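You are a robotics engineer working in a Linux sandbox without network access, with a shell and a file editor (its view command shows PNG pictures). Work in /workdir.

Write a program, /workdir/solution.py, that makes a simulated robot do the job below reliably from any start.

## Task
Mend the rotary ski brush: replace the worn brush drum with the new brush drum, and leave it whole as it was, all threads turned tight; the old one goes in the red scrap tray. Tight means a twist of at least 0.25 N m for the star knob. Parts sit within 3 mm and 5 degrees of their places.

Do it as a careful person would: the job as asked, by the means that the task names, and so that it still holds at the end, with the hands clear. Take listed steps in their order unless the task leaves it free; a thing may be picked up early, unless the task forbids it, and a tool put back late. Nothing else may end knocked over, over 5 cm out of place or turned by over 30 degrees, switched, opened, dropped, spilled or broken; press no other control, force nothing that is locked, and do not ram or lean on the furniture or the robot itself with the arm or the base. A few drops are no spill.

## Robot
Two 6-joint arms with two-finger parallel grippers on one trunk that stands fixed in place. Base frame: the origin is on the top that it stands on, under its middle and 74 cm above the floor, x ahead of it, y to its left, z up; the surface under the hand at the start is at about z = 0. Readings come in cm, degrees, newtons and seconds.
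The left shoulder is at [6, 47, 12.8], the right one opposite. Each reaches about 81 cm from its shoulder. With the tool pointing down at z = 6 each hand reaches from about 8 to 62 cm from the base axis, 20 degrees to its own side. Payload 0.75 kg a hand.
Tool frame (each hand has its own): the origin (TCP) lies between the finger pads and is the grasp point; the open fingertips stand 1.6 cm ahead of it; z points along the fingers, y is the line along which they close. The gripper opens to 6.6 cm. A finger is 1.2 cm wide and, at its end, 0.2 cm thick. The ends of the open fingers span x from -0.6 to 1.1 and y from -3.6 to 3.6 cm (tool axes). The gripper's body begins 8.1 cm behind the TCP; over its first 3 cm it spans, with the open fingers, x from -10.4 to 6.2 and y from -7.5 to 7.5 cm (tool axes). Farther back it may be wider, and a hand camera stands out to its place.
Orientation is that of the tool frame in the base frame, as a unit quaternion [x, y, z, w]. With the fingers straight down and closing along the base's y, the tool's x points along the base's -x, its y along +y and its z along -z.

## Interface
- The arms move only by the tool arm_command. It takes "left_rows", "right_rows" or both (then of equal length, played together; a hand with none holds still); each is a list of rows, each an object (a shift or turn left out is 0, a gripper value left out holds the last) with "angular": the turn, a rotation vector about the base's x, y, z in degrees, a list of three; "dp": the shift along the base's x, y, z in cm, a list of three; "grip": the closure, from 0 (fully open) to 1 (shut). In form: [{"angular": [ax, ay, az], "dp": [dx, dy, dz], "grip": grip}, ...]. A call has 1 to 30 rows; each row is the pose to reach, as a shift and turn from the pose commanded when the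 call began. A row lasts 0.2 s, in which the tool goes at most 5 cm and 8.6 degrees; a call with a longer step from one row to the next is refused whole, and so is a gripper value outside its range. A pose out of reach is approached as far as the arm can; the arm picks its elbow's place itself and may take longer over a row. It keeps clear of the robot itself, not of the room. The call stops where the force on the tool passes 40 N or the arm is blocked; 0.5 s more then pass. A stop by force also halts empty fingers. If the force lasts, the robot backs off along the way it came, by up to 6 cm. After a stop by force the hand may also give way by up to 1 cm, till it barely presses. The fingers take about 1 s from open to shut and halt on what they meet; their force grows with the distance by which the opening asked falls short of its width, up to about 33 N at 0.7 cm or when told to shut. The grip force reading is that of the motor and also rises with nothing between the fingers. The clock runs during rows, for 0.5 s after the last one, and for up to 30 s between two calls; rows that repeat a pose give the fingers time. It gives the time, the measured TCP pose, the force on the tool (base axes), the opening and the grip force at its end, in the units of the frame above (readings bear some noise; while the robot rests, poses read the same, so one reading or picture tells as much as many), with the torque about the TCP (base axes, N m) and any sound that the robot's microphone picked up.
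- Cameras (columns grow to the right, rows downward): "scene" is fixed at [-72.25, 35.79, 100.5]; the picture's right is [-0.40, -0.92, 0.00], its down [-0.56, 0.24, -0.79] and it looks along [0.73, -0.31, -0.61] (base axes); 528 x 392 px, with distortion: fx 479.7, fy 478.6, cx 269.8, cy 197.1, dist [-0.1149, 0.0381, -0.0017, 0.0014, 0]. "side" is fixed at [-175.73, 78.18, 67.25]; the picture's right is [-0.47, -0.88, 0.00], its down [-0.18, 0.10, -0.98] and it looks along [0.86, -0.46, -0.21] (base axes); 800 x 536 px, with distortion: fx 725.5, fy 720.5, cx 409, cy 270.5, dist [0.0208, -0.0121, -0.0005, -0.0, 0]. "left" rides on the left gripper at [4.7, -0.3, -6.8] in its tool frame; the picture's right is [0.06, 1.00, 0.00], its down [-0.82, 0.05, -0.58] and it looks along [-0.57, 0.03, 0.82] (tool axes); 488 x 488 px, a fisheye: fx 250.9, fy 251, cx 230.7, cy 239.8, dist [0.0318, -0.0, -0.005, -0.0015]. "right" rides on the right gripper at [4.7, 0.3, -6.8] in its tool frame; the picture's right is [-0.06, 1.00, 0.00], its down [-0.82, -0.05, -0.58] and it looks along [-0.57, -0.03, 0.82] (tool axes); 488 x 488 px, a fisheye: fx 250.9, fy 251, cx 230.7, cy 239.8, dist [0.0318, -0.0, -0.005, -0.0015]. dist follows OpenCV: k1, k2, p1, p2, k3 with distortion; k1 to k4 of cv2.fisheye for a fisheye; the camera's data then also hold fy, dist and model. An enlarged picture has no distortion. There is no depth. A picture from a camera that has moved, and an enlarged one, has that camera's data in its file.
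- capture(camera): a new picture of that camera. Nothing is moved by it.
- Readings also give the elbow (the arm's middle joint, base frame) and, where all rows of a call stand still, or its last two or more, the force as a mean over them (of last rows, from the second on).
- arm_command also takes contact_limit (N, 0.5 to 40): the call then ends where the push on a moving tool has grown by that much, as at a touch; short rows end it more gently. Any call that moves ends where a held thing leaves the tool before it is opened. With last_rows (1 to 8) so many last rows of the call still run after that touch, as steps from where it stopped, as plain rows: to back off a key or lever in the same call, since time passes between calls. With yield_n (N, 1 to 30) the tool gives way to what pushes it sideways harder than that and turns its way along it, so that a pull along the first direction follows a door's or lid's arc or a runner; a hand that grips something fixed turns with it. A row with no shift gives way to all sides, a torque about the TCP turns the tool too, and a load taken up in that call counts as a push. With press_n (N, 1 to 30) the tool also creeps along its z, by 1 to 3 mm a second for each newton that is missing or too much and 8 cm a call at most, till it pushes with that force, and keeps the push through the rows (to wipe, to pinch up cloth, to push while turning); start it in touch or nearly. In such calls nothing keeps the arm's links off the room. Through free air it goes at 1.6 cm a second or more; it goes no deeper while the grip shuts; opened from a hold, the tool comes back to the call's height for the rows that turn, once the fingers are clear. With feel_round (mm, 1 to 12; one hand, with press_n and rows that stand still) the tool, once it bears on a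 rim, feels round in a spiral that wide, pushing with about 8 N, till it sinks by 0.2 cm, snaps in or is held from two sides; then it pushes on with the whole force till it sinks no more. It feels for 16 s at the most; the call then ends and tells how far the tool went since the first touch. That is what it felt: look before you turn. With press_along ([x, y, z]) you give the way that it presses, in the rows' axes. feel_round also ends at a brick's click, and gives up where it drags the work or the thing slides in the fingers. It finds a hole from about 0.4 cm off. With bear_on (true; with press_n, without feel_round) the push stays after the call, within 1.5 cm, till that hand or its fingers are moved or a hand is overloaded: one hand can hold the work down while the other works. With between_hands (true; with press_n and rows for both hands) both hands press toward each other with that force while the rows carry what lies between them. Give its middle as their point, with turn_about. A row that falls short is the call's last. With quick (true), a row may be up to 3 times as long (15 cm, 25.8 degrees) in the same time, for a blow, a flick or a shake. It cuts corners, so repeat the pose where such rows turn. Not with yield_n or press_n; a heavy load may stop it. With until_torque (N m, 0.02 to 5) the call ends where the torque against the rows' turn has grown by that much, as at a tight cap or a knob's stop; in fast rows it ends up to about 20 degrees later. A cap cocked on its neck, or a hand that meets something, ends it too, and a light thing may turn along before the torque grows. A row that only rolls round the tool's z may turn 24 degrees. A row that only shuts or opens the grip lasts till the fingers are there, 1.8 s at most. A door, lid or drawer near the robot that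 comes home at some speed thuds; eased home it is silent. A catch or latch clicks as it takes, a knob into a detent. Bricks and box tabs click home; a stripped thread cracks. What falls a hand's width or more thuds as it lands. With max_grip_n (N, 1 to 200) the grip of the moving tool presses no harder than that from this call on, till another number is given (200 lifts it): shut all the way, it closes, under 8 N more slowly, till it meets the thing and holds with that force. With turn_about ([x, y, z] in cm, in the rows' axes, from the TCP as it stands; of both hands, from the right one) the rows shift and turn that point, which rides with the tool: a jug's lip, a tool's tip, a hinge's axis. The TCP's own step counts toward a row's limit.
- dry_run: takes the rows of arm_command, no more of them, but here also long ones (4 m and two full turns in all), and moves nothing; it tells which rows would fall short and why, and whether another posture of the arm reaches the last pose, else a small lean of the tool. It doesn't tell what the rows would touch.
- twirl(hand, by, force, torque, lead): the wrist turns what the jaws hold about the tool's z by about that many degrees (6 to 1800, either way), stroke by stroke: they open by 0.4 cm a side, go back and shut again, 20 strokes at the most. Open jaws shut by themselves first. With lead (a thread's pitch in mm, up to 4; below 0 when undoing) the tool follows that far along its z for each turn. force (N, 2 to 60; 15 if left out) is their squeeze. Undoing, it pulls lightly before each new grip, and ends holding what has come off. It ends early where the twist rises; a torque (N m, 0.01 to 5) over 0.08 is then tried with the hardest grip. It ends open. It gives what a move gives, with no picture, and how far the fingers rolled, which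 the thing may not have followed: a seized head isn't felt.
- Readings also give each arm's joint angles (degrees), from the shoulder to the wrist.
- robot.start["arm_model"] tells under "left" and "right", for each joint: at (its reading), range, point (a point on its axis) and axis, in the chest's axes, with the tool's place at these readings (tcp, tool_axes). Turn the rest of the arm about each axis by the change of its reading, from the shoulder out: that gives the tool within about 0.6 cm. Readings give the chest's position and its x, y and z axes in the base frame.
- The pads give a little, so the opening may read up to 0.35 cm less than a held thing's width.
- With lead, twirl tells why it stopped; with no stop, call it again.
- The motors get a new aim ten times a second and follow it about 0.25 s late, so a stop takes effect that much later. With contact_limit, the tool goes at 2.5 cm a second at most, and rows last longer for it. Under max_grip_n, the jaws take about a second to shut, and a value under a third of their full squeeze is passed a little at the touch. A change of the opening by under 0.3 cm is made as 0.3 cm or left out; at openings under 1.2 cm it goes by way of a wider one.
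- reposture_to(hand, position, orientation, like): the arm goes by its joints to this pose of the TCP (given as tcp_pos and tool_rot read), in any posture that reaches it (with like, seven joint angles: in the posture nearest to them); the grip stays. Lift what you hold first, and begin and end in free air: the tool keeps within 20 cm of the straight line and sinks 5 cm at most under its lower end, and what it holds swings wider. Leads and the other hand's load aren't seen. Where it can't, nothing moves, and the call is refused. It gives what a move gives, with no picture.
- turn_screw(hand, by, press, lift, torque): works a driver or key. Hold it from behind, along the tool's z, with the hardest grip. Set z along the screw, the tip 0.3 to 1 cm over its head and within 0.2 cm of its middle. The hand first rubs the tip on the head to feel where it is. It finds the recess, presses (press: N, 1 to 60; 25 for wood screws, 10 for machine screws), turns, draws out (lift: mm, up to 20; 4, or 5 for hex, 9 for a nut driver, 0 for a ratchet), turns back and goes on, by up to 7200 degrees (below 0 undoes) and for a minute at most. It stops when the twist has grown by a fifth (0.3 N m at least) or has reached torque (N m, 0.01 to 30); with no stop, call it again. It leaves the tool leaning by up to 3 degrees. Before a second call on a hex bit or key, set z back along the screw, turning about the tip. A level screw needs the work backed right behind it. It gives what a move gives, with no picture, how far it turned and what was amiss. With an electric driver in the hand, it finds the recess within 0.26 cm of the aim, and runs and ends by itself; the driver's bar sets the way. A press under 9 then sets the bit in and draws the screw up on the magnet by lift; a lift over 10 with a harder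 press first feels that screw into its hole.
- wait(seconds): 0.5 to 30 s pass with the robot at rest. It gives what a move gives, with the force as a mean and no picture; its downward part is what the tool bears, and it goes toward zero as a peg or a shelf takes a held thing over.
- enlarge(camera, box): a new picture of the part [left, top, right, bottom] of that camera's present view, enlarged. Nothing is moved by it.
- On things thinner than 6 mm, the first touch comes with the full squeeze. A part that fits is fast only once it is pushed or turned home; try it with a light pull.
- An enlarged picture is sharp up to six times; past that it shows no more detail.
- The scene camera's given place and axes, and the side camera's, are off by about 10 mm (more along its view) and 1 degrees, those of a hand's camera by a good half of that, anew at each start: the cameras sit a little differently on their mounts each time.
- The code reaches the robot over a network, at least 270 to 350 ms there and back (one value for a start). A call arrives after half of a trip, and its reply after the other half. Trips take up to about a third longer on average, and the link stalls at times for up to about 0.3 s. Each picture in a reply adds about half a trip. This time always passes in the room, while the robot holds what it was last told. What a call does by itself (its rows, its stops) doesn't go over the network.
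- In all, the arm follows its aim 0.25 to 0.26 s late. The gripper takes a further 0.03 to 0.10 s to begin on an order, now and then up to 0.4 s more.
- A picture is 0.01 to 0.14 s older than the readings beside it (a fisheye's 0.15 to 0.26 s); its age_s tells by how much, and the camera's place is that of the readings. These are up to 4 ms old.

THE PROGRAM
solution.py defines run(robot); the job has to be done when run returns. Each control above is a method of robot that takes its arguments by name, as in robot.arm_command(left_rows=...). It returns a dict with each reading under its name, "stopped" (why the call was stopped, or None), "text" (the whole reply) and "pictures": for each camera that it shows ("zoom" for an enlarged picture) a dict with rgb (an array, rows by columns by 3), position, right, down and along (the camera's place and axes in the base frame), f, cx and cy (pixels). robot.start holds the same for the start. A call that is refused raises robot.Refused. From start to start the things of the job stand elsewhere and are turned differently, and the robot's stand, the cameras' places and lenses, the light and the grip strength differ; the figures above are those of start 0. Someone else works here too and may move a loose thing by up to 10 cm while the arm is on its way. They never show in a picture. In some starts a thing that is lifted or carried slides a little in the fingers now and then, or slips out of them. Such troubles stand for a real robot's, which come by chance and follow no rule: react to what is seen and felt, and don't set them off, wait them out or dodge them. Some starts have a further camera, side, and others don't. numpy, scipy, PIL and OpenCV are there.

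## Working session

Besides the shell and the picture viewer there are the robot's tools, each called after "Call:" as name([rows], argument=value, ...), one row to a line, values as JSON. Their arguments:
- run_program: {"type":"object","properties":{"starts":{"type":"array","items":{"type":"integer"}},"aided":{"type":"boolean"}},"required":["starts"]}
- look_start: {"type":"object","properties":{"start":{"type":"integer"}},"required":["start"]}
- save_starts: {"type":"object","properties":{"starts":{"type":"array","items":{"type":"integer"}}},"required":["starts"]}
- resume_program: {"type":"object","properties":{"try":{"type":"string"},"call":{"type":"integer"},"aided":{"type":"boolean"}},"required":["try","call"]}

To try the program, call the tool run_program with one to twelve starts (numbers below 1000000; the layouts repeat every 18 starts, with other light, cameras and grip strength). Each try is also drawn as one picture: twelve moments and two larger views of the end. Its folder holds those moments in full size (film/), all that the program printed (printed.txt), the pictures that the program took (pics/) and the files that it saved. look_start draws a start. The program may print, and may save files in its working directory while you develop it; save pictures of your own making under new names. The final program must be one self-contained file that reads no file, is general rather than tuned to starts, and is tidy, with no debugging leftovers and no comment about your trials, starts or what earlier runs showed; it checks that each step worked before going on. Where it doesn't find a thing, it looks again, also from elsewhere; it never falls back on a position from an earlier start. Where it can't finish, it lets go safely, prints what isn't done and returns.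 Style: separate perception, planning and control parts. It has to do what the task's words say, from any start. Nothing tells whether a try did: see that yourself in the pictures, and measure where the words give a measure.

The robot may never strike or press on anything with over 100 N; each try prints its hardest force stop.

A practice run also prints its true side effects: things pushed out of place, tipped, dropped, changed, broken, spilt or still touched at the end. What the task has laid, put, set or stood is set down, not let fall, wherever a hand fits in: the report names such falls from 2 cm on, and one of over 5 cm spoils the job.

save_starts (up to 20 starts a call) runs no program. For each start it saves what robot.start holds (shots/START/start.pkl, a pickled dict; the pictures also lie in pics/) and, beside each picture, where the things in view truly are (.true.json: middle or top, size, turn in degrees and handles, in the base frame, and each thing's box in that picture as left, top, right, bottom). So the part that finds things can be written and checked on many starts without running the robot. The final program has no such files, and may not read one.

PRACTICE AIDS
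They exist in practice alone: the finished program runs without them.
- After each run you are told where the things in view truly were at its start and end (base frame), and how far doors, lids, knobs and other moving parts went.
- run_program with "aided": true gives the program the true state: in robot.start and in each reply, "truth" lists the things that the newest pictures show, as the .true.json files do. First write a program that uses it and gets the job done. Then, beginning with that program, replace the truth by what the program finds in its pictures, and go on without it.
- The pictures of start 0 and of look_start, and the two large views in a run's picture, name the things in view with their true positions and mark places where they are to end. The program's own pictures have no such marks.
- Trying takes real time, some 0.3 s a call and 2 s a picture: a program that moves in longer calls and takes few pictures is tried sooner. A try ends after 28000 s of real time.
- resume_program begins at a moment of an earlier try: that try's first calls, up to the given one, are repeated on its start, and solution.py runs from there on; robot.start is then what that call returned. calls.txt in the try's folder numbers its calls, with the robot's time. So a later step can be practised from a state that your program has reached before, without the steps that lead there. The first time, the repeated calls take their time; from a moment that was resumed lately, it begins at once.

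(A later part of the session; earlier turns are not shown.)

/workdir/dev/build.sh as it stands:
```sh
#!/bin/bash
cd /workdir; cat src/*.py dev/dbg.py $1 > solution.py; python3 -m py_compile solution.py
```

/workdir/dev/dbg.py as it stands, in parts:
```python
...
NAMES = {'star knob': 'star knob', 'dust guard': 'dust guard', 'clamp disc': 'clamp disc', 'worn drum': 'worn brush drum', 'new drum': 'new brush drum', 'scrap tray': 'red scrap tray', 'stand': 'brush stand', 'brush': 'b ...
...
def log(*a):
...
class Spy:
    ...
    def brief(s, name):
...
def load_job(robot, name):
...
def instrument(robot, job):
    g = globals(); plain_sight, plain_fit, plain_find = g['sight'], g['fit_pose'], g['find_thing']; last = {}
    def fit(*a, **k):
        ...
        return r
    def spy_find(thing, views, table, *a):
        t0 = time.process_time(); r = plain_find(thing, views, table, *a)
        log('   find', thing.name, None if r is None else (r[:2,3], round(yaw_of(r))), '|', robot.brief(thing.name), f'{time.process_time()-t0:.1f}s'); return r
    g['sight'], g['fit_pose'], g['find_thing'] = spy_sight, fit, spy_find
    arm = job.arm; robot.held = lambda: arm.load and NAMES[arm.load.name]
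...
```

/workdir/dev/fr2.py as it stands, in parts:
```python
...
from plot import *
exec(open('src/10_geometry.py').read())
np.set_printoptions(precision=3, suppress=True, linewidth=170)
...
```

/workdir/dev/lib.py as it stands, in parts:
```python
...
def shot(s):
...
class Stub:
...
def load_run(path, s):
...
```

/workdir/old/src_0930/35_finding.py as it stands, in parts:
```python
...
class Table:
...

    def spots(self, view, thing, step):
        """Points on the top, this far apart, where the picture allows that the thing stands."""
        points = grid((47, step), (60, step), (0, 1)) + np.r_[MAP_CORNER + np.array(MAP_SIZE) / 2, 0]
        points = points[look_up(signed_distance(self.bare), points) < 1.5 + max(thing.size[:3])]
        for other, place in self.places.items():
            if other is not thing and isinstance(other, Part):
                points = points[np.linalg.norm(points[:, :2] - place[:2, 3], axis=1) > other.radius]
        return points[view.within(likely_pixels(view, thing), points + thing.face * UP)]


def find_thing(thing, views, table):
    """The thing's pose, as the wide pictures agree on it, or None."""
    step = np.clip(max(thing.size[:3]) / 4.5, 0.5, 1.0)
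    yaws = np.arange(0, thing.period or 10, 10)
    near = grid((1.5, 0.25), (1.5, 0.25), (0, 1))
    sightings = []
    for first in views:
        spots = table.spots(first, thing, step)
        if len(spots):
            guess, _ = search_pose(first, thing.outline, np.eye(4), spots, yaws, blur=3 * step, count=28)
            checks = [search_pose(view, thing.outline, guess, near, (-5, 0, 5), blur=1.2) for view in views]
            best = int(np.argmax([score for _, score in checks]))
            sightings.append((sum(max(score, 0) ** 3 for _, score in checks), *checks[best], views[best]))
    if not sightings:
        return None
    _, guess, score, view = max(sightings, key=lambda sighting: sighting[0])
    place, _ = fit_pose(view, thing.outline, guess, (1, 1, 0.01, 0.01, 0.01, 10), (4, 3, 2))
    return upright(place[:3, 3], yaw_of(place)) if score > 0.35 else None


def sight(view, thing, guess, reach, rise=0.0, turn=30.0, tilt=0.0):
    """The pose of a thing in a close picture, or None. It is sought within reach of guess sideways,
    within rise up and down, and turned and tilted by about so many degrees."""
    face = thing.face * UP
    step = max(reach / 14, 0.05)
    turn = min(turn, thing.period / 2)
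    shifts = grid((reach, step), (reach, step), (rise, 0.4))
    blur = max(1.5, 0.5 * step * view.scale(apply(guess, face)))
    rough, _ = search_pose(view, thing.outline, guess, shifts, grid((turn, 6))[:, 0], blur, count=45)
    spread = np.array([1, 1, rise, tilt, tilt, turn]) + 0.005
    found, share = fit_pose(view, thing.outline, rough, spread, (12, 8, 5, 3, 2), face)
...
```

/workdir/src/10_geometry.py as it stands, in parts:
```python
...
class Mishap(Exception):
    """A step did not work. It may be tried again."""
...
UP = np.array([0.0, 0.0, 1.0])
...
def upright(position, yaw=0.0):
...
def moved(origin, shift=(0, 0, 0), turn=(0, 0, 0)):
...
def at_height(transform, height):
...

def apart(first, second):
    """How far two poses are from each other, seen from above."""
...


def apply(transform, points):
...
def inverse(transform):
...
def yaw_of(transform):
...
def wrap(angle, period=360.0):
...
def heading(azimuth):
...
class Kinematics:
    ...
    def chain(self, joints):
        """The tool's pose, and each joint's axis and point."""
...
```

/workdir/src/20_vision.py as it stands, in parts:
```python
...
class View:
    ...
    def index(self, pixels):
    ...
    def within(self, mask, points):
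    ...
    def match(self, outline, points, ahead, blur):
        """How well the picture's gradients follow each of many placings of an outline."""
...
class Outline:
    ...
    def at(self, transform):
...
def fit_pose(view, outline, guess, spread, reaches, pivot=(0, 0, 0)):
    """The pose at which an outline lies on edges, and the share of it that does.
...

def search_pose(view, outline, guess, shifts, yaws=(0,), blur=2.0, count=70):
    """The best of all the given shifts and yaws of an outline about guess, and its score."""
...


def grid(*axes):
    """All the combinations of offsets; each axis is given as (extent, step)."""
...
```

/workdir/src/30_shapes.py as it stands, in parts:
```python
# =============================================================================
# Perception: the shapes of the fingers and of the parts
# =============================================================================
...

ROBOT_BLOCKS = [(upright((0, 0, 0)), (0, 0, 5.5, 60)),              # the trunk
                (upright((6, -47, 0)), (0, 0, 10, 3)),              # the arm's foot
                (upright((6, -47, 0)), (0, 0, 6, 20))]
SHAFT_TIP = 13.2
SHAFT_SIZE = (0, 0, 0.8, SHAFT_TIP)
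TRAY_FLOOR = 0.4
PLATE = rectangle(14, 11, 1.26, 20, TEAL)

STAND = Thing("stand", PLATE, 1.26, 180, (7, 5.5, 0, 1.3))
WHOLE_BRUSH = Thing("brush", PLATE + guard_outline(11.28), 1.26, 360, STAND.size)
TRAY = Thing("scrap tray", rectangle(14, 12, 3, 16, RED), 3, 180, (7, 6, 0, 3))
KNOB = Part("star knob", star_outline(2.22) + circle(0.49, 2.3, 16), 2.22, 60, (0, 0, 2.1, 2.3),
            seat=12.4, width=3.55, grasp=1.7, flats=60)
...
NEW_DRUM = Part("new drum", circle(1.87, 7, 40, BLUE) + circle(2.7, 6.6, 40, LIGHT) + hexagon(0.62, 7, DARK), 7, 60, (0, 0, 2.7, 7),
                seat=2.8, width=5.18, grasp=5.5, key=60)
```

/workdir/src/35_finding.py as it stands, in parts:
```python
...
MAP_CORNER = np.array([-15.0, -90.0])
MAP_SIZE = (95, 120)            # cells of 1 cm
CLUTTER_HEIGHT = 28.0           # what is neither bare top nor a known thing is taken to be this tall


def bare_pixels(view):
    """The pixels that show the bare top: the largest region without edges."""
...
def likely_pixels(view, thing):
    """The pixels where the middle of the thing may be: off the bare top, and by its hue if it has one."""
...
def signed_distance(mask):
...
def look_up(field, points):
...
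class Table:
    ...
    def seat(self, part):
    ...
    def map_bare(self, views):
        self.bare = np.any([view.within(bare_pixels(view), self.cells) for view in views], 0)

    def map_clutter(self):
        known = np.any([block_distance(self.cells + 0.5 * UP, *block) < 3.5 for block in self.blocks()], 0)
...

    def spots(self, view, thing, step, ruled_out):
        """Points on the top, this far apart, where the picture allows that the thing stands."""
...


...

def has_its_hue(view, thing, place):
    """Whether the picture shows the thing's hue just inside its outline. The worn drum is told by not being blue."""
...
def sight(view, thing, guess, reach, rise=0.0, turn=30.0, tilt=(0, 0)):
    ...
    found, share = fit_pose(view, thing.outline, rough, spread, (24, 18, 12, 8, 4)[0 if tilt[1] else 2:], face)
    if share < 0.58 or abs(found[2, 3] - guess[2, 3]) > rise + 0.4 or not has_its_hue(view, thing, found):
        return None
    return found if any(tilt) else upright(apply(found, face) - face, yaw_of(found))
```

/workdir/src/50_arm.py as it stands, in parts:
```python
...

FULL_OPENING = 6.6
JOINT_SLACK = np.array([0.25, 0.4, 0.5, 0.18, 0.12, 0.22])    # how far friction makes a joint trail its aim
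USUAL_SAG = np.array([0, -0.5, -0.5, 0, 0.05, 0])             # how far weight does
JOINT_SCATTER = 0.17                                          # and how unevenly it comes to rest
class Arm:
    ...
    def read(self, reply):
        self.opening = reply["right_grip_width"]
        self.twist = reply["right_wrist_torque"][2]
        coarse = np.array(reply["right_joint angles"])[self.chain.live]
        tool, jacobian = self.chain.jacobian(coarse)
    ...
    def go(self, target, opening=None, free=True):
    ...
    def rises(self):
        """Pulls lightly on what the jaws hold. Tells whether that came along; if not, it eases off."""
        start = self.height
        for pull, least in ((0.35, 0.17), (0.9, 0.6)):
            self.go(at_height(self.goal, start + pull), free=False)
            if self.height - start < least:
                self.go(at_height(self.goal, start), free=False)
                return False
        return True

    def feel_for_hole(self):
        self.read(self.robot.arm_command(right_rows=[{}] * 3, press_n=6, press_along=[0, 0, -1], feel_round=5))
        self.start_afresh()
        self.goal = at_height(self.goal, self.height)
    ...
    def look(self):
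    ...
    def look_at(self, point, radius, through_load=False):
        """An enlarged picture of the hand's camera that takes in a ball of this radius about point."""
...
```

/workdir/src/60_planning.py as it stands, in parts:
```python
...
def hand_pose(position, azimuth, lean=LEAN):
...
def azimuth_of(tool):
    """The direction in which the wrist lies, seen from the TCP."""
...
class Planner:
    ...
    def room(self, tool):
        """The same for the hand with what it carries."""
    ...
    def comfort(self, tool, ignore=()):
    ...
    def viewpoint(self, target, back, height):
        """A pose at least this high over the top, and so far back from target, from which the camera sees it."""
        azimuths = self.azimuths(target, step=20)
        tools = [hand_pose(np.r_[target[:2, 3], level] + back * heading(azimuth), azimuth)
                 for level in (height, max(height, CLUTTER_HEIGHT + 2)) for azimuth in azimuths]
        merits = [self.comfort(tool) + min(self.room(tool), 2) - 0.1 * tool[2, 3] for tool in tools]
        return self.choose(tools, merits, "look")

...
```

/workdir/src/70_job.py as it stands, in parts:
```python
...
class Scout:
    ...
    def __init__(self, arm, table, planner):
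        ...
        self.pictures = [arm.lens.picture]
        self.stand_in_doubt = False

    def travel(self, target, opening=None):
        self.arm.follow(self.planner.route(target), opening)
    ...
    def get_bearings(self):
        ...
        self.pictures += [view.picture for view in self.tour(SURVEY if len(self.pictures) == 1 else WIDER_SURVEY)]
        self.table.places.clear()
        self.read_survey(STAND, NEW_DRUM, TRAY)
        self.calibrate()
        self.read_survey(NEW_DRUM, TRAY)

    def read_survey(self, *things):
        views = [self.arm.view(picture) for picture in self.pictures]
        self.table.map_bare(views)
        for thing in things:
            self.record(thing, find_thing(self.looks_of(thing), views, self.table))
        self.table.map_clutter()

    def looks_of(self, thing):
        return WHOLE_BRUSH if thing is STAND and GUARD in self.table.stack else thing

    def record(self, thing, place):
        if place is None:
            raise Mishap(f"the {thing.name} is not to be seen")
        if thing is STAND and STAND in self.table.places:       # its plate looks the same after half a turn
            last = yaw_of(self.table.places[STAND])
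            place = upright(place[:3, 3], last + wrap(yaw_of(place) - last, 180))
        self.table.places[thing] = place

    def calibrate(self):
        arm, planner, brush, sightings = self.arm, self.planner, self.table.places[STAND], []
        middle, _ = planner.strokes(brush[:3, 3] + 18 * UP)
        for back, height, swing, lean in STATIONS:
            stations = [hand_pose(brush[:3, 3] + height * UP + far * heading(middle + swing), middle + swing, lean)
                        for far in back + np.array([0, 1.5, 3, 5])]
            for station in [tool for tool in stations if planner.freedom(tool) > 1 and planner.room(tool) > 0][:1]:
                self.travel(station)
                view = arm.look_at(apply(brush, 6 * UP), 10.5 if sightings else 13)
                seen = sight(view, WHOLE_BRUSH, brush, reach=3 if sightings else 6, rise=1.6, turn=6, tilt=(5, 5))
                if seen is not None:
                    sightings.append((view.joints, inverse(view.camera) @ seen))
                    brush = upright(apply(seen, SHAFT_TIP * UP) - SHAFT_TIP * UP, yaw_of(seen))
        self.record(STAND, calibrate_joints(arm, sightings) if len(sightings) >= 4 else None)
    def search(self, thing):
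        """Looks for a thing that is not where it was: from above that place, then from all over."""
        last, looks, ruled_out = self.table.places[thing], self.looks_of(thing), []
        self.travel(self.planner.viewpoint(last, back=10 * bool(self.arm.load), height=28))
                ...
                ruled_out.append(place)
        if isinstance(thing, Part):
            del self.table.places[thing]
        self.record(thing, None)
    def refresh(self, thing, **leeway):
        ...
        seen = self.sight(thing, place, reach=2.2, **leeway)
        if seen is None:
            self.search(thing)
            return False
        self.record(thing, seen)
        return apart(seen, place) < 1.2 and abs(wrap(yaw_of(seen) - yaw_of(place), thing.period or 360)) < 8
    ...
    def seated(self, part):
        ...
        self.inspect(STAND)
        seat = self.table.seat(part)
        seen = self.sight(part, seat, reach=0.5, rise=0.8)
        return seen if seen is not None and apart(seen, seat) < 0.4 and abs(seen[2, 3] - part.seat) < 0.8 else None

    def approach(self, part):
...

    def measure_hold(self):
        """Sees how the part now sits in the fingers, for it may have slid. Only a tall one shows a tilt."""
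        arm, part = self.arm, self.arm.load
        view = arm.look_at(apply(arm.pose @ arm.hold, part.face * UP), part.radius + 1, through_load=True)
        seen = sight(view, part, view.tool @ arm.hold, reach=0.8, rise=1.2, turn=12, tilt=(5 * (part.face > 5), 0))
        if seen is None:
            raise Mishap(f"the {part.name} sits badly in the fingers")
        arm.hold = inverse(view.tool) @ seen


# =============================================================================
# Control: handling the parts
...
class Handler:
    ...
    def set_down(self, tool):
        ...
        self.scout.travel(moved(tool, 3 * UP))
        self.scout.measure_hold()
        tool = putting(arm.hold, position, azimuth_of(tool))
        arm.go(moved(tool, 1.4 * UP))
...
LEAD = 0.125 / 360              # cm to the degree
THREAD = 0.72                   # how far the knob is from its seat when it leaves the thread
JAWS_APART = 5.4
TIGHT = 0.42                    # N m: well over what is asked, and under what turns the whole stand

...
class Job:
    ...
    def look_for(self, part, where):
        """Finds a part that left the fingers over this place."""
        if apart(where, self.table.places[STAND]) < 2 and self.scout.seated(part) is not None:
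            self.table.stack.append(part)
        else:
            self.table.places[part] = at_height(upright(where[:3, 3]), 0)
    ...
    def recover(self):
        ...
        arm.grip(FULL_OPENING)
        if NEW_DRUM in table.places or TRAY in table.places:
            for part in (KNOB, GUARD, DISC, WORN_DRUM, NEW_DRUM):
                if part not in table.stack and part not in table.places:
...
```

View /workdir/tmp/m.png

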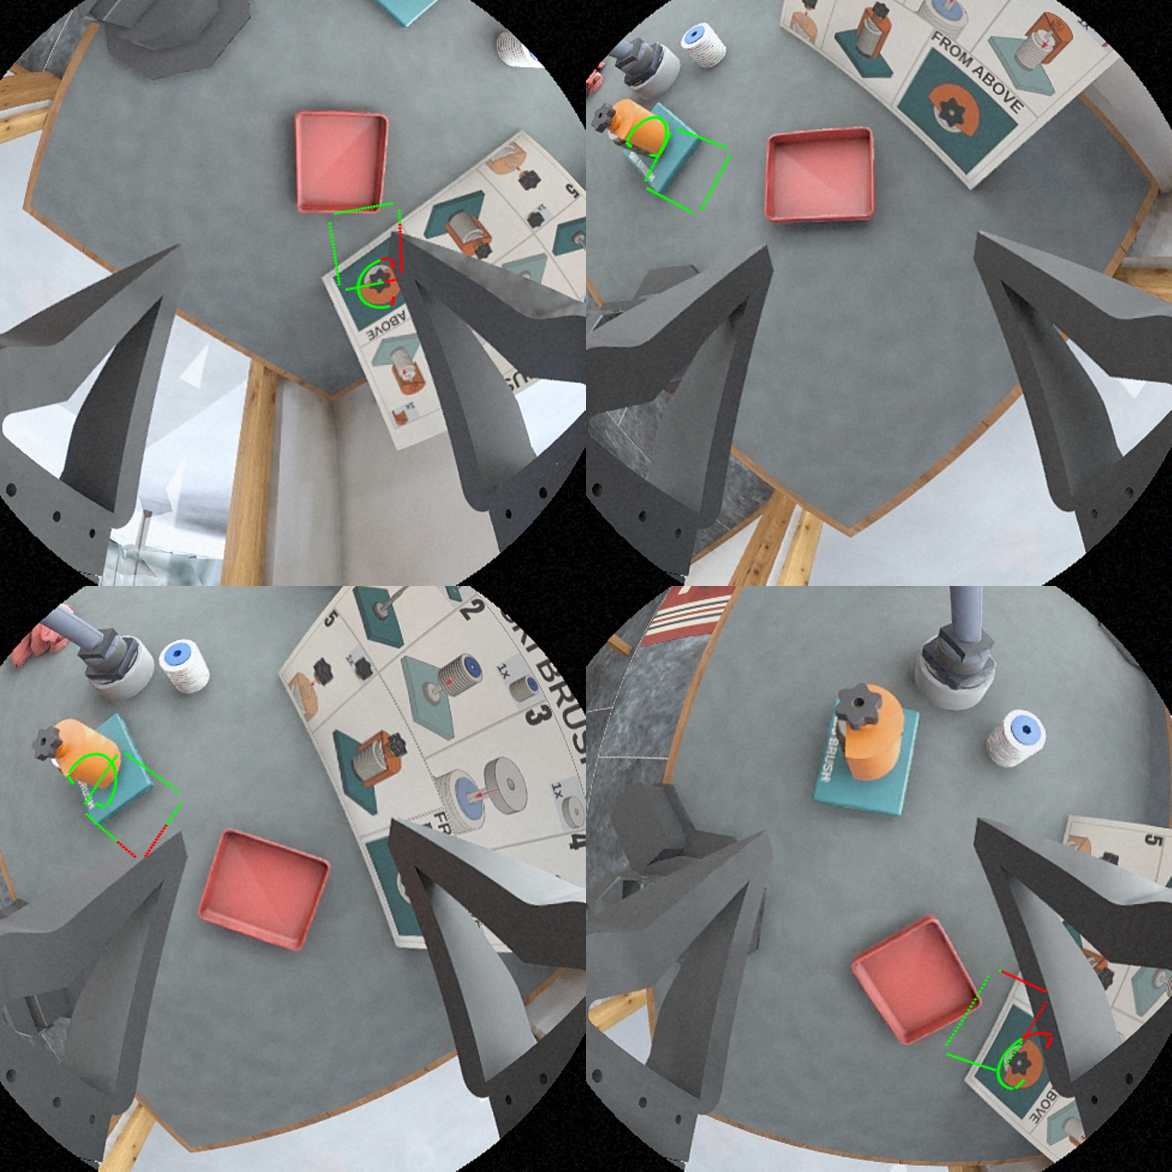

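```bash
cd /workdir; cp -r src old/src_1045; python3 - <<'E'
import re
p='src/20_vision.py'; s=open(p).read()
old=s[s.index("def search_pose("):s.index("def grid(")]
new='''def pose_scores(view, outline, guess, shifts, yaws, blur, count):
    """How well an outline matches at all the given yaws (rows) and shifts (columns) about guess."""
    outline = outline[::max(1, len(outline.points) // count)]
    turned = [outline.at(moved(guess, turn=yaw * UP)) for yaw in yaws]
    points, ahead = (np.concatenate([getattr(o, part)[None] + shifts[:, None] for o in turned]).astype(np.float32)
                     for part in ("points", "ahead"))
    return view.match(outline, points, points + 30 * (ahead - points), blur).reshape(len(yaws), -1)


def search_pose(view, outline, guess, shifts, yaws=(0,), blur=2.0, count=70):
    """The best of those poses, and its score."""
    scores = pose_scores(view, outline, guess, shifts, yaws, blur, count)
    yaw, shift = np.unravel_index(scores.argmax(), scores.shape)
    return moved(guess, shifts[shift], yaws[yaw] * UP), float(scores.max())


'''
s=s.replace(old,new); open(p,'w').write(s)
p='src/35_finding.py'; s=open(p).read()
old=s[s.index("    def spots(self"):s.index("def has_its_hue")]
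new='''    def spots(self, view, thing, step):
        """Points on the top, this far apart, where the map and the picture allow that the thing stands."""
        points = grid((47, step), (60, step), (0, 1)) + np.r_[MAP_CORNER + np.array(MAP_SIZE) / 2, 0]
        points = points[look_up(signed_distance(self.bare), points) < 1.5 + max(thing.size[:3])]
        points = points[look_up(self.clutter, points) > -1]
        for other, place in self.places.items():
            if other is not thing and isinstance(other, Part):
                points = points[np.linalg.norm(points[:, :2] - place[:2, 3], axis=1) > 2.5]
        return points[view.within(likely_pixels(view, thing), points + thing.face * UP)]


def rough_places(thing, view, table):
    """The few places at which one wide picture suggests the thing."""
    step = np.clip(max(thing.size[:3]) / 4.5, 0.5, 1.0)
    spots, yaws = table.spots(view, thing, step), np.arange(0, thing.period or 10, 10)
    if len(spots):
        scores = pose_scores(view, thing.outline, np.eye(4), spots, yaws, blur=3 * step, count=28)
        for _ in range(4):
            yaw, spot = np.unravel_index(scores.argmax(), scores.shape)
            if scores[yaw, spot] > 0.2:
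                yield upright(spots[spot], yaws[yaw])
            scores[:, np.linalg.norm(spots - spots[spot], axis=1) < 3] = 0


def likely_places(thing, views, table):
    """The places at which the thing may stand, first those on which wide pictures agree best."""
    near = grid((1.8, 0.3), (1.8, 0.3), (0, 1))
    found = []
    for guess in [guess for view in views for guess in rough_places(thing, view, table)]:
        checks = [(*search_pose(view, thing.outline, guess, near, (-5, 0, 5), blur=1.2), view) for view in views]
        found.append((sum(max(score, 0) ** 3 for _, score, _ in checks), *max(checks, key=lambda check: check[1])))
    places = []
    for _, guess, score, view in sorted(found, key=lambda entry: -entry[0]):
        if score > 0.3 and all(apart(guess, place) > 3 for place in places):
            place, _ = fit_pose(view, thing.outline, guess, (1, 1, 0.01, 0.01, 0.01, 10), (4, 3))
            places.append(upright(place[:3, 3], yaw_of(place)))
    return places


'''
s=s.replace(old,new); open(p,'w').write(s)
E
sed -i "s/g\['find_thing'\]/g['likely_places']/g" dev/dbg.py
cat > dev/t17.py <<'E'
exec(open('/workdir/dev/lib.py').read())
def surveys():
    for s in (18,20,22,24,25,30,34,35):
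        job, views, _ = load_run(f'runs/024_start{s}', s); job.scout.pictures = [v.picture for v in views[:4]]
        yield s, job, shot(s % 18)[1]
    for f in sorted(glob.glob('runs/0*/state1.pkl')):
        r = Stub(); r.n = 0
        try: job, d = load_job(r, f)
        except Exception as e: continue
        s = int(f.split('start')[1].split('/')[0]); yield s, job, shot(s % 18)[1]
for s, job, truth in surveys():
    arm, tb, sc = job.arm, job.table, job.scout
    arm.joint_offsets = np.zeros(6); arm.flange = np.eye(4); arm.opening = 6.6; tb.places.clear(); tb.clutter[:] = 99
    views = [arm.view(p) for p in sc.pictures[:4]]; tb.map_bare(views); out = []
    for thing in (WHOLE_BRUSH, STAND, TRAY, NEW_DRUM):
        t0 = time.process_time(); pl = likely_places(thing, views, tb); t = truth.get(NAMES[thing.name])
        if t is None: out.append('?'); continue
        out.append(f"{thing.name} {time.process_time()-t0:.0f}s " + ' '.join(f"{np.linalg.norm(p[:2,3]-t['centre'][:2]):.1f}" + (f"/{wrap(yaw_of(p)-t['yaw'], thing.period):.0f}" if k == 0 and thing.period > 60 else '') for k, p in enumerate(pl[:3])))
    print(s, ' | '.join(out), flush=True)
E
timeout 550 python3 dev/t17.py
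```

```text
18 ? | ? | scrap tray 3s 2.6/1 45.3 51.4 | new drum 2s 3.0 12.6 30.6
20 brush 2s 1.5/-2 39.9 3.5 | stand 2s 2.5/-2 38.5 55.1 | scrap tray 3s 1.3/-1 47.1 50.9 | new drum 2s 0.9 42.6 39.4
22 ? | ? | scrap tray 3s 2.6/2 59.8 61.8 | new drum 2s 1.8 17.1 6.4
24 ? | ? | scrap tray 2s 2.4/1 2.9 56.1 | new drum 2s 0.8 45.0 43.1
25 ? | ? | ? | new drum 2s 1.2 40.8 17.9
30 ? | ? | scrap tray 3s 2.4/-0 2.7 49.2 | new drum 2s 2.5 12.6 18.6
34 ? | ? | scrap tray 2s 0.3/-1 51.3 51.5 | new drum 2s 0.5 24.3 43.4
35 ? | ? | scrap tray 3s 2.7/-0 5.2 4.0 | new drum 2s 2.2 17.7 18.7
36 ? | ? | scrap tray 3s 2.6/1 44.7 2.0 | new drum 2s 2.7 5.3 13.2
39 brush 2s 1.1/1 45.5 11.3 | stand 2s 1.1/1 12.1 44.5 | scrap tray 3s 1.6/-0 57.5 3.2 | new drum 2s 1.4 3.6 19.5
41 brush 2s 3.8/-3 2.1 3.0 | stand 2s 2.1/86 4.0 54.9 | scrap tray 3s 2.3/-4 2.8 26.7 | new drum 2s 2.5 2.8 19.5
54 ? | ? | scrap tray 3s 1.7/0 48.1 51.8 | new drum 2s 3.2 13.0 43.8
56 brush 2s 1.3/-2 7.3 3.2 | stand 2s 2.0/-2 39.4 8.5 | scrap tray 3s 1.2/-2 49.1 46.3 | new drum 2s 1.0 41.7 14.9
57 brush 2s 1.4/1 4.6 12.0 | stand 2s 12.7/12 28.0 1.7 | scrap tray 3s 1.7/3 52.7 56.3 | new drum 3s 1.8 15.0 19.2
61 ? | ? | ? | new drum 2s 1.7 21.5 15.6
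64 ? | ? | scrap tray 3s 1.8/1 38.3 44.2 | new drum 2s 1.5 3.5 39.3
```

```bash
cd /workdir; cat >> dev/lib.py <<'E'
def layout_truth(s):
    t = dict(shot(s % 18)[1]); k = s % 18
    t['brush stand'] = dict(centre=[3.5,-16.3,6.6] if k in (0,3,4,11) else [7.1,-12.7,6.6] if k in (1,15,16) else [10.6,-16.3,6.6], yaw=-45)
    return t
E
sed -i 's/shot(s % 18)\[1\]/layout_truth(s)/; s/for thing in (WHOLE_BRUSH, STAND, TRAY, NEW_DRUM)/for thing in (WHOLE_BRUSH, STAND)/' dev/t17.py; timeout 550 python3 dev/t17.py
```

```text
18 brush 4s 2.4/0 7.5 42.4 | stand 3s 2.4/0 42.9 40.8
20 brush 3s 1.5/-2 39.9 3.5 | stand 2s 2.5/-2 38.5 55.1
22 brush 3s 3.6/-6 37.4 33.7 | stand 2s 37.3/9 3.1 40.4
24 brush 2s 1.0/2 3.1 43.5 | stand 2s 1.1/1 49.3 11.4
25 brush 2s 1.8/1 5.7 43.2 | stand 2s 1.6/-0 57.5 50.7
30 brush 2s 3.3/-1 4.2 41.8 | stand 2s 46.3/-4 1.7 41.8
34 brush 3s 0.2/-0 8.2 6.9 | stand 2s 46.1/-10 1.1 2.3
35 brush 3s 2.7/-1 3.0 7.8 | stand 2s 3.1/-1 3.0 32.6
36 brush 3s 2.4/0 6.8 4.1 | stand 2s 42.4/41 2.4 36.2
39 brush 3s 1.1/1 45.5 11.3 | stand 3s 1.1/1 12.1 44.5
41 brush 3s 3.8/-3 2.1 3.0 | stand 3s 2.1/86 4.0 54.9
54 brush 4s 2.3/0 40.5 48.8 | stand 3s 47.8/69 2.3 40.7
56 brush 3s 1.3/-2 7.3 3.2 | stand 2s 2.0/-2 39.4 8.5
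57 brush 2s 1.4/1 4.6 12.0 | stand 2s 12.7/12 28.0 1.7
61 brush 2s 2.2/1 4.5 8.9 | stand 2s 2.4/-0 55.9 5.6
64 brush 3s 1.1/1 47.0 49.1 | stand 2s 2.7/3 58.6 53.6
```

```bash
cd /workdir; python3 - <<'E'
p='src/70_job.py'; s=open(p).read()
def rep(a, b):
    global s
    assert s.count(a) == 1, a
    s = s.replace(a, b)
def between(a, b, new):
    global s
    i, j = s.index(a), s.index(b); s = s[:i] + new + s[j:]
rep("        self.stand_in_doubt = False\n\n    def travel", "        self.calibrated = False\n        self.stand_in_doubt = False\n\n    def travel")
between("        self.table.places.clear()\n", "    def looks_of", '''        self.table.places.clear()
        places = self.read_survey(STAND, NEW_DRUM, TRAY)[STAND]
        self.record(STAND, self.confirm(STAND, places, reach=6, rise=1.6, tilt=(5, 5)))
        self.table.map_clutter()
        self.calibrate()
        for thing, places in self.read_survey(NEW_DRUM, TRAY).items():
            self.record(thing, self.confirm(thing, places, reach=2.5))
        self.table.map_clutter()
        self.calibrated = True

    def read_survey(self, *things):
        """Maps the top with each thing at its most likely place. Gives all the likely places of each."""
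        views, places = [self.arm.view(picture) for picture in self.pictures], {}
        self.table.map_bare(views)
        for thing in things:
            places[thing] = likely_places(self.looks_of(thing), views, self.table)
            self.record(thing, next(iter(places[thing]), None))
        self.table.map_clutter()
        return places

    def confirm(self, thing, places, height=OVER_ALL, **leeway):
        """Has a close look at each of the first few places. Gives the thing's pose at the first that holds it."""
        for place in places[:3]:
            self.travel(self.planner.viewpoint(place, back=16 if self.arm.load else 4, height=height))
            seen = self.sight(self.looks_of(thing), place, turn=12, **leeway)
            if seen is not None:
                return plumbed(seen, SHAFT_TIP)
        return None

''')
rep("        middle, _ = planner.strokes(brush[:3, 3] + 18 * UP)\n", "        middle = azimuth_of(planner.viewpoint(brush, back=0, height=20))\n")
rep('''                view = arm.look_at(apply(brush, 6 * UP), 10.5 if sightings else 13)
                seen = sight(view, WHOLE_BRUSH, brush, reach=3 if sightings else 6, rise=1.6, turn=6, tilt=(5, 5))
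''', '''                view = arm.look_at(apply(brush, 6 * UP), 10.5)
                seen = sight(view, WHOLE_BRUSH, brush, reach=3, rise=1.6, turn=6, tilt=(5, 5))
''')
rep("brush = upright(apply(seen, SHAFT_TIP * UP) - SHAFT_TIP * UP, yaw_of(seen))", "brush = plumbed(seen, SHAFT_TIP)")
between("        last, looks, ruled_out = ", "        if isinstance(thing, Part):\n            del", '''        last = self.table.places[thing]
        self.travel(self.planner.viewpoint(last, back=10 * bool(self.arm.load), height=OVER_ALL))
        for view in itertools.chain([self.arm.look()], self.tour(SURVEY + WIDER_SURVEY)):
            places = sorted(likely_places(self.looks_of(thing), [view], self.table)[:3], key=lambda place: apart(place, last) > 13)
            seen = self.confirm(thing, places, height=22, reach=2, rise=0.4 * isinstance(thing, Part))
            if seen is not None:
                return self.record(thing, seen)
''')
between("    def measure_hold", "# =============================================================================\n# Control: handling", '''    def measure_hold(self):
        """Sees how the part now sits in the fingers, for it may have slid. Tells whether it could be seen."""
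        arm, part = self.arm, self.arm.load
        view = arm.look_at(apply(arm.pose @ arm.hold, part.face * UP), part.radius + 1, through_load=True)
        seen = sight(view, part, view.tool @ arm.hold, reach=0.8, rise=1.2, tilt=(5 * (part.face > 5), 0))
        if seen is not None:
            arm.hold = inverse(view.tool) @ seen
        return seen is not None


''')
rep('''        self.scout.measure_hold()
        if part.key:''', '''        if not self.scout.measure_hold():
            raise Mishap(f"the {part.name} sits badly in the fingers")
        if part.key:''')
rep('''        if seen is None:
            raise Mishap(f"the {part.name} is not seen on the shaft")
''', '''        if seen is None:
            self.table.stack.remove(part)
            raise Mishap(f"the {part.name} is not seen on the shaft")
''')
rep('''        if seen is None:
            raise Mishap("the knob is not seen on the shaft")
''', '''        if seen is None:
            self.table.stack.remove(KNOB)
            raise Mishap("the knob is not seen on the shaft")
''')
rep('''        if apart(where, self.table.places[STAND]) < 2 and self.scout.seated(part) is not None:
            self.table.stack.append(part)
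''', '''        if apart(where, self.table.places[STAND]) < 5 and self.scout.seated(part) is not None:
            self.table.stack.append(part)
''')
rep("        if NEW_DRUM in table.places or TRAY in table.places:\n", "        if self.scout.calibrated:\n")
open(p,'w').write(s)

p='src/10_geometry.py'; s=open(p).read()
rep("def apart(first", '''def plumbed(transform, height):
    """A tilted pose, set upright about the point at this height on its axis."""
    return upright(apply(transform, height * UP) - height * UP, yaw_of(transform))


def apart(first''')
open(p,'w').write(s)

p='src/35_finding.py'; s=open(p).read()
rep("CLUTTER_HEIGHT = 28.0           # what is neither bare top nor a known thing is taken to be this tall\n",
    "CLUTTER_HEIGHT = 28.0           # what is neither bare top nor a known thing is taken to be this tall\nOVER_ALL = CLUTTER_HEIGHT + 2\nREACH = 62.0                    # how far from the arm's foot a thing is sought\n")
rep("        self.bare = np.any([view.within(bare_pixels(view), self.cells) for view in views], 0)\n",
    "        self.bare = np.any([view.within(bare_pixels(view), self.cells) for view in views], 0)\n        self.clutter = np.full(MAP_SIZE, 99.0)\n")
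rep("        points = points[look_up(self.clutter, points) > -1]\n", "        points = points[(look_up(self.clutter, points) > -1) & (np.linalg.norm(points - ARM_FOOT, axis=1) < REACH)]\n")
rep('''    if share < 0.58 or abs(found[2, 3] - guess[2, 3]) > rise + 0.4 or not has_its_hue(view, thing, found):
        return None
    return found if any(tilt) else upright(apply(found, face) - face, yaw_of(found))''',
'''    height_error = 0.03 * max(13, np.linalg.norm(apply(found, face) - view.camera[:3, 3]))
    if share < 0.58 or abs(found[2, 3] - guess[2, 3]) > rise + height_error or not has_its_hue(view, thing, found):
        return None
    return found if any(tilt) else plumbed(found, thing.face)''')
open(p,'w').write(s)

p='src/30_shapes.py'; s=open(p).read()
between("ROBOT_BLOCKS = ", "SHAFT_TIP = ", '''ARM_FOOT = np.array([6.0, -47.0, 0.0])
ROBOT_BLOCKS = [(upright((0, 0, 0)), (0, 0, 5.5, 60)),              # the trunk
                (upright(ARM_FOOT), (0, 0, 10, 3)), (upright(ARM_FOOT), (0, 0, 6, 20))]
''')
open(p,'w').write(s)

p='src/60_planning.py'; s=open(p).read()
between("        azimuths = self.azimuths(target, step=20)\n", '''        return self.choose(tools, merits, "look")''', '''        options = list(itertools.product({height, max(height, OVER_ALL)}, (back, back + 6), self.azimuths(target, step=20)))
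        tools = [hand_pose(np.r_[target[:2, 3], level] + far * heading(azimuth), azimuth) for level, far, azimuth in options]
        merits = [self.comfort(tool) + min(self.room(tool), 2) - 0.1 * level - far for tool, (level, far, _) in zip(tools, options)]
''')
open(p,'w').write(s)

p='src/50_arm.py'; s=open(p).read()
rep('''        self.twist = reply["right_wrist_torque"][2]\n''', '''        self.pull = -reply["right_wrist_force"][2]\n        self.twist = reply["right_wrist_torque"][2]\n''')
between('''        start = self.height
        for pull, least''', "    def feel_for_hole", '''        start = self.height
        for lift in np.arange(0.3, 2, 0.25):
            self.go(at_height(self.goal, start + lift), free=False)
            if self.pull > LIGHT_PULL:
                break
            if self.height > start + 0.7:
                return True
        self.go(at_height(self.goal, start), free=False)
        return False

''')
rep("FULL_OPENING = 6.6\n", "FULL_OPENING = 6.6\nLIGHT_PULL = 9.0                                              # N as read: over the friction, under the stand's weight\n")
open(p,'w').write(s)

p='dev/dbg.py'; s=open(p).read()
between("    def spy_find", "    g['sight'], g['fit_pose']", '''    def spy_find(thing, views, table, *a):
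        t0 = time.process_time(); r = plain_find(thing, views, table, *a)
        log('   find', thing.name, [(p[:2,3], round(yaw_of(p))) for p in r[:3]], '|', robot.brief(thing.name), f'{time.process_time()-t0:.1f}s'); return r
''')
open(p,'w').write(s)
E
grep -n "likely_places" dev/dbg.py; grep -n "inspect" src/70_job.py | head -20
```

```text
60:    g = globals(); plain_sight, plain_fit, plain_find = g['sight'], g['fit_pose'], g['likely_places']; last = {}
71:    g['sight'], g['fit_pose'], g['likely_places'] = spy_sight, fit, spy_find
133:    def inspect(self, thing):
143:        self.inspect(STAND)
316:        self.scout.inspect(STAND)
448:        self.scout.inspect(TRAY)
501:            self.scout.inspect(STAND)
```

```bash
cd /workdir; cat > dev/ed.py <<'E'
class Ed:
    def __init__(s, p): s.p = '/workdir/src/' + p if '/' not in p else p; s.s = open(s.p).read()
    def rep(s, a, b):
        assert s.s.count(a) == 1, (s.s.count(a), a)
        s.s = s.s.replace(a, b); return s
    def between(s, a, b, new):
        i = s.s.index(a); j = s.s.index(b, i); s.s = s.s[:i] + new + s.s[j:]; return s
    def save(s): open(s.p, 'w').write(s.s)
E
python3 - <<'E'
exec(open('/workdir/dev/ed.py').read())
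e = Ed('70_job.py')
e.rep("self.confirm(STAND, places, reach=6", "self.confirm(WHOLE_BRUSH, places, reach=6")
e.rep("seen = self.sight(self.looks_of(thing), place, turn=12, **leeway)", "seen = self.sight(thing, place, turn=12, **leeway)")
e.between("        if thing is STAND and STAND in self.table.places:", "        self.table.places[thing] = place", "")
e.rep('''            if seen is not None:
                return self.record(thing, seen)
''', '''            if seen is not None:
                turned_back = thing is STAND and abs(wrap(yaw_of(seen) - yaw_of(last))) > 90     # the plate has no front
                return self.record(thing, moved(seen, turn=180 * turned_back * UP))
''')
e.rep('''        seat = self.table.seat(part)
        seen = self.sight(part, seat, reach=0.5, rise=0.8)
        return seen if seen is not None and apart(seen, seat) < 0.4 and abs(seen[2, 3] - part.seat) < 0.8 else None
''', '''        seat = moved(self.table.seat(part), THREAD / 2 * (part is KNOB) * UP)
        seen = self.sight(part, seat, reach=0.5, rise=0.8)
        return seen if seen is not None and apart(seen, seat) < 0.4 and abs(seen[2, 3] - seat[2, 3]) < 0.8 else None
''')
e.rep('''        self.scout.inspect(STAND)
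        self.note(self.scout.sight(KNOB, moved(self.table.seat(KNOB), THREAD / 2 * UP), reach=0.6, rise=0.8))
''', '''        self.note(self.scout.seated(KNOB))
''')
e.rep("THREAD = 0.72                   # how far the knob is from its seat when it leaves the thread\n", "")
e.rep("        if apart(where, self.table.places[STAND]) < 5 and self.scout.seated(part) is not None:", "        if self.scout.seated(part) is not None:")
e.save()
e = Ed('30_shapes.py')
e.rep("TRAY_FLOOR = 0.4\n", "THREAD = 0.72                   # how far the knob is from its seat when it leaves the thread\nTRAY_FLOOR = 0.4\n").save()
E
echo "def run(robot): dev_run(robot, only=1)" > dev/main_1.py; dev/build.sh dev/main_1.py
```

```text
(no output)
```

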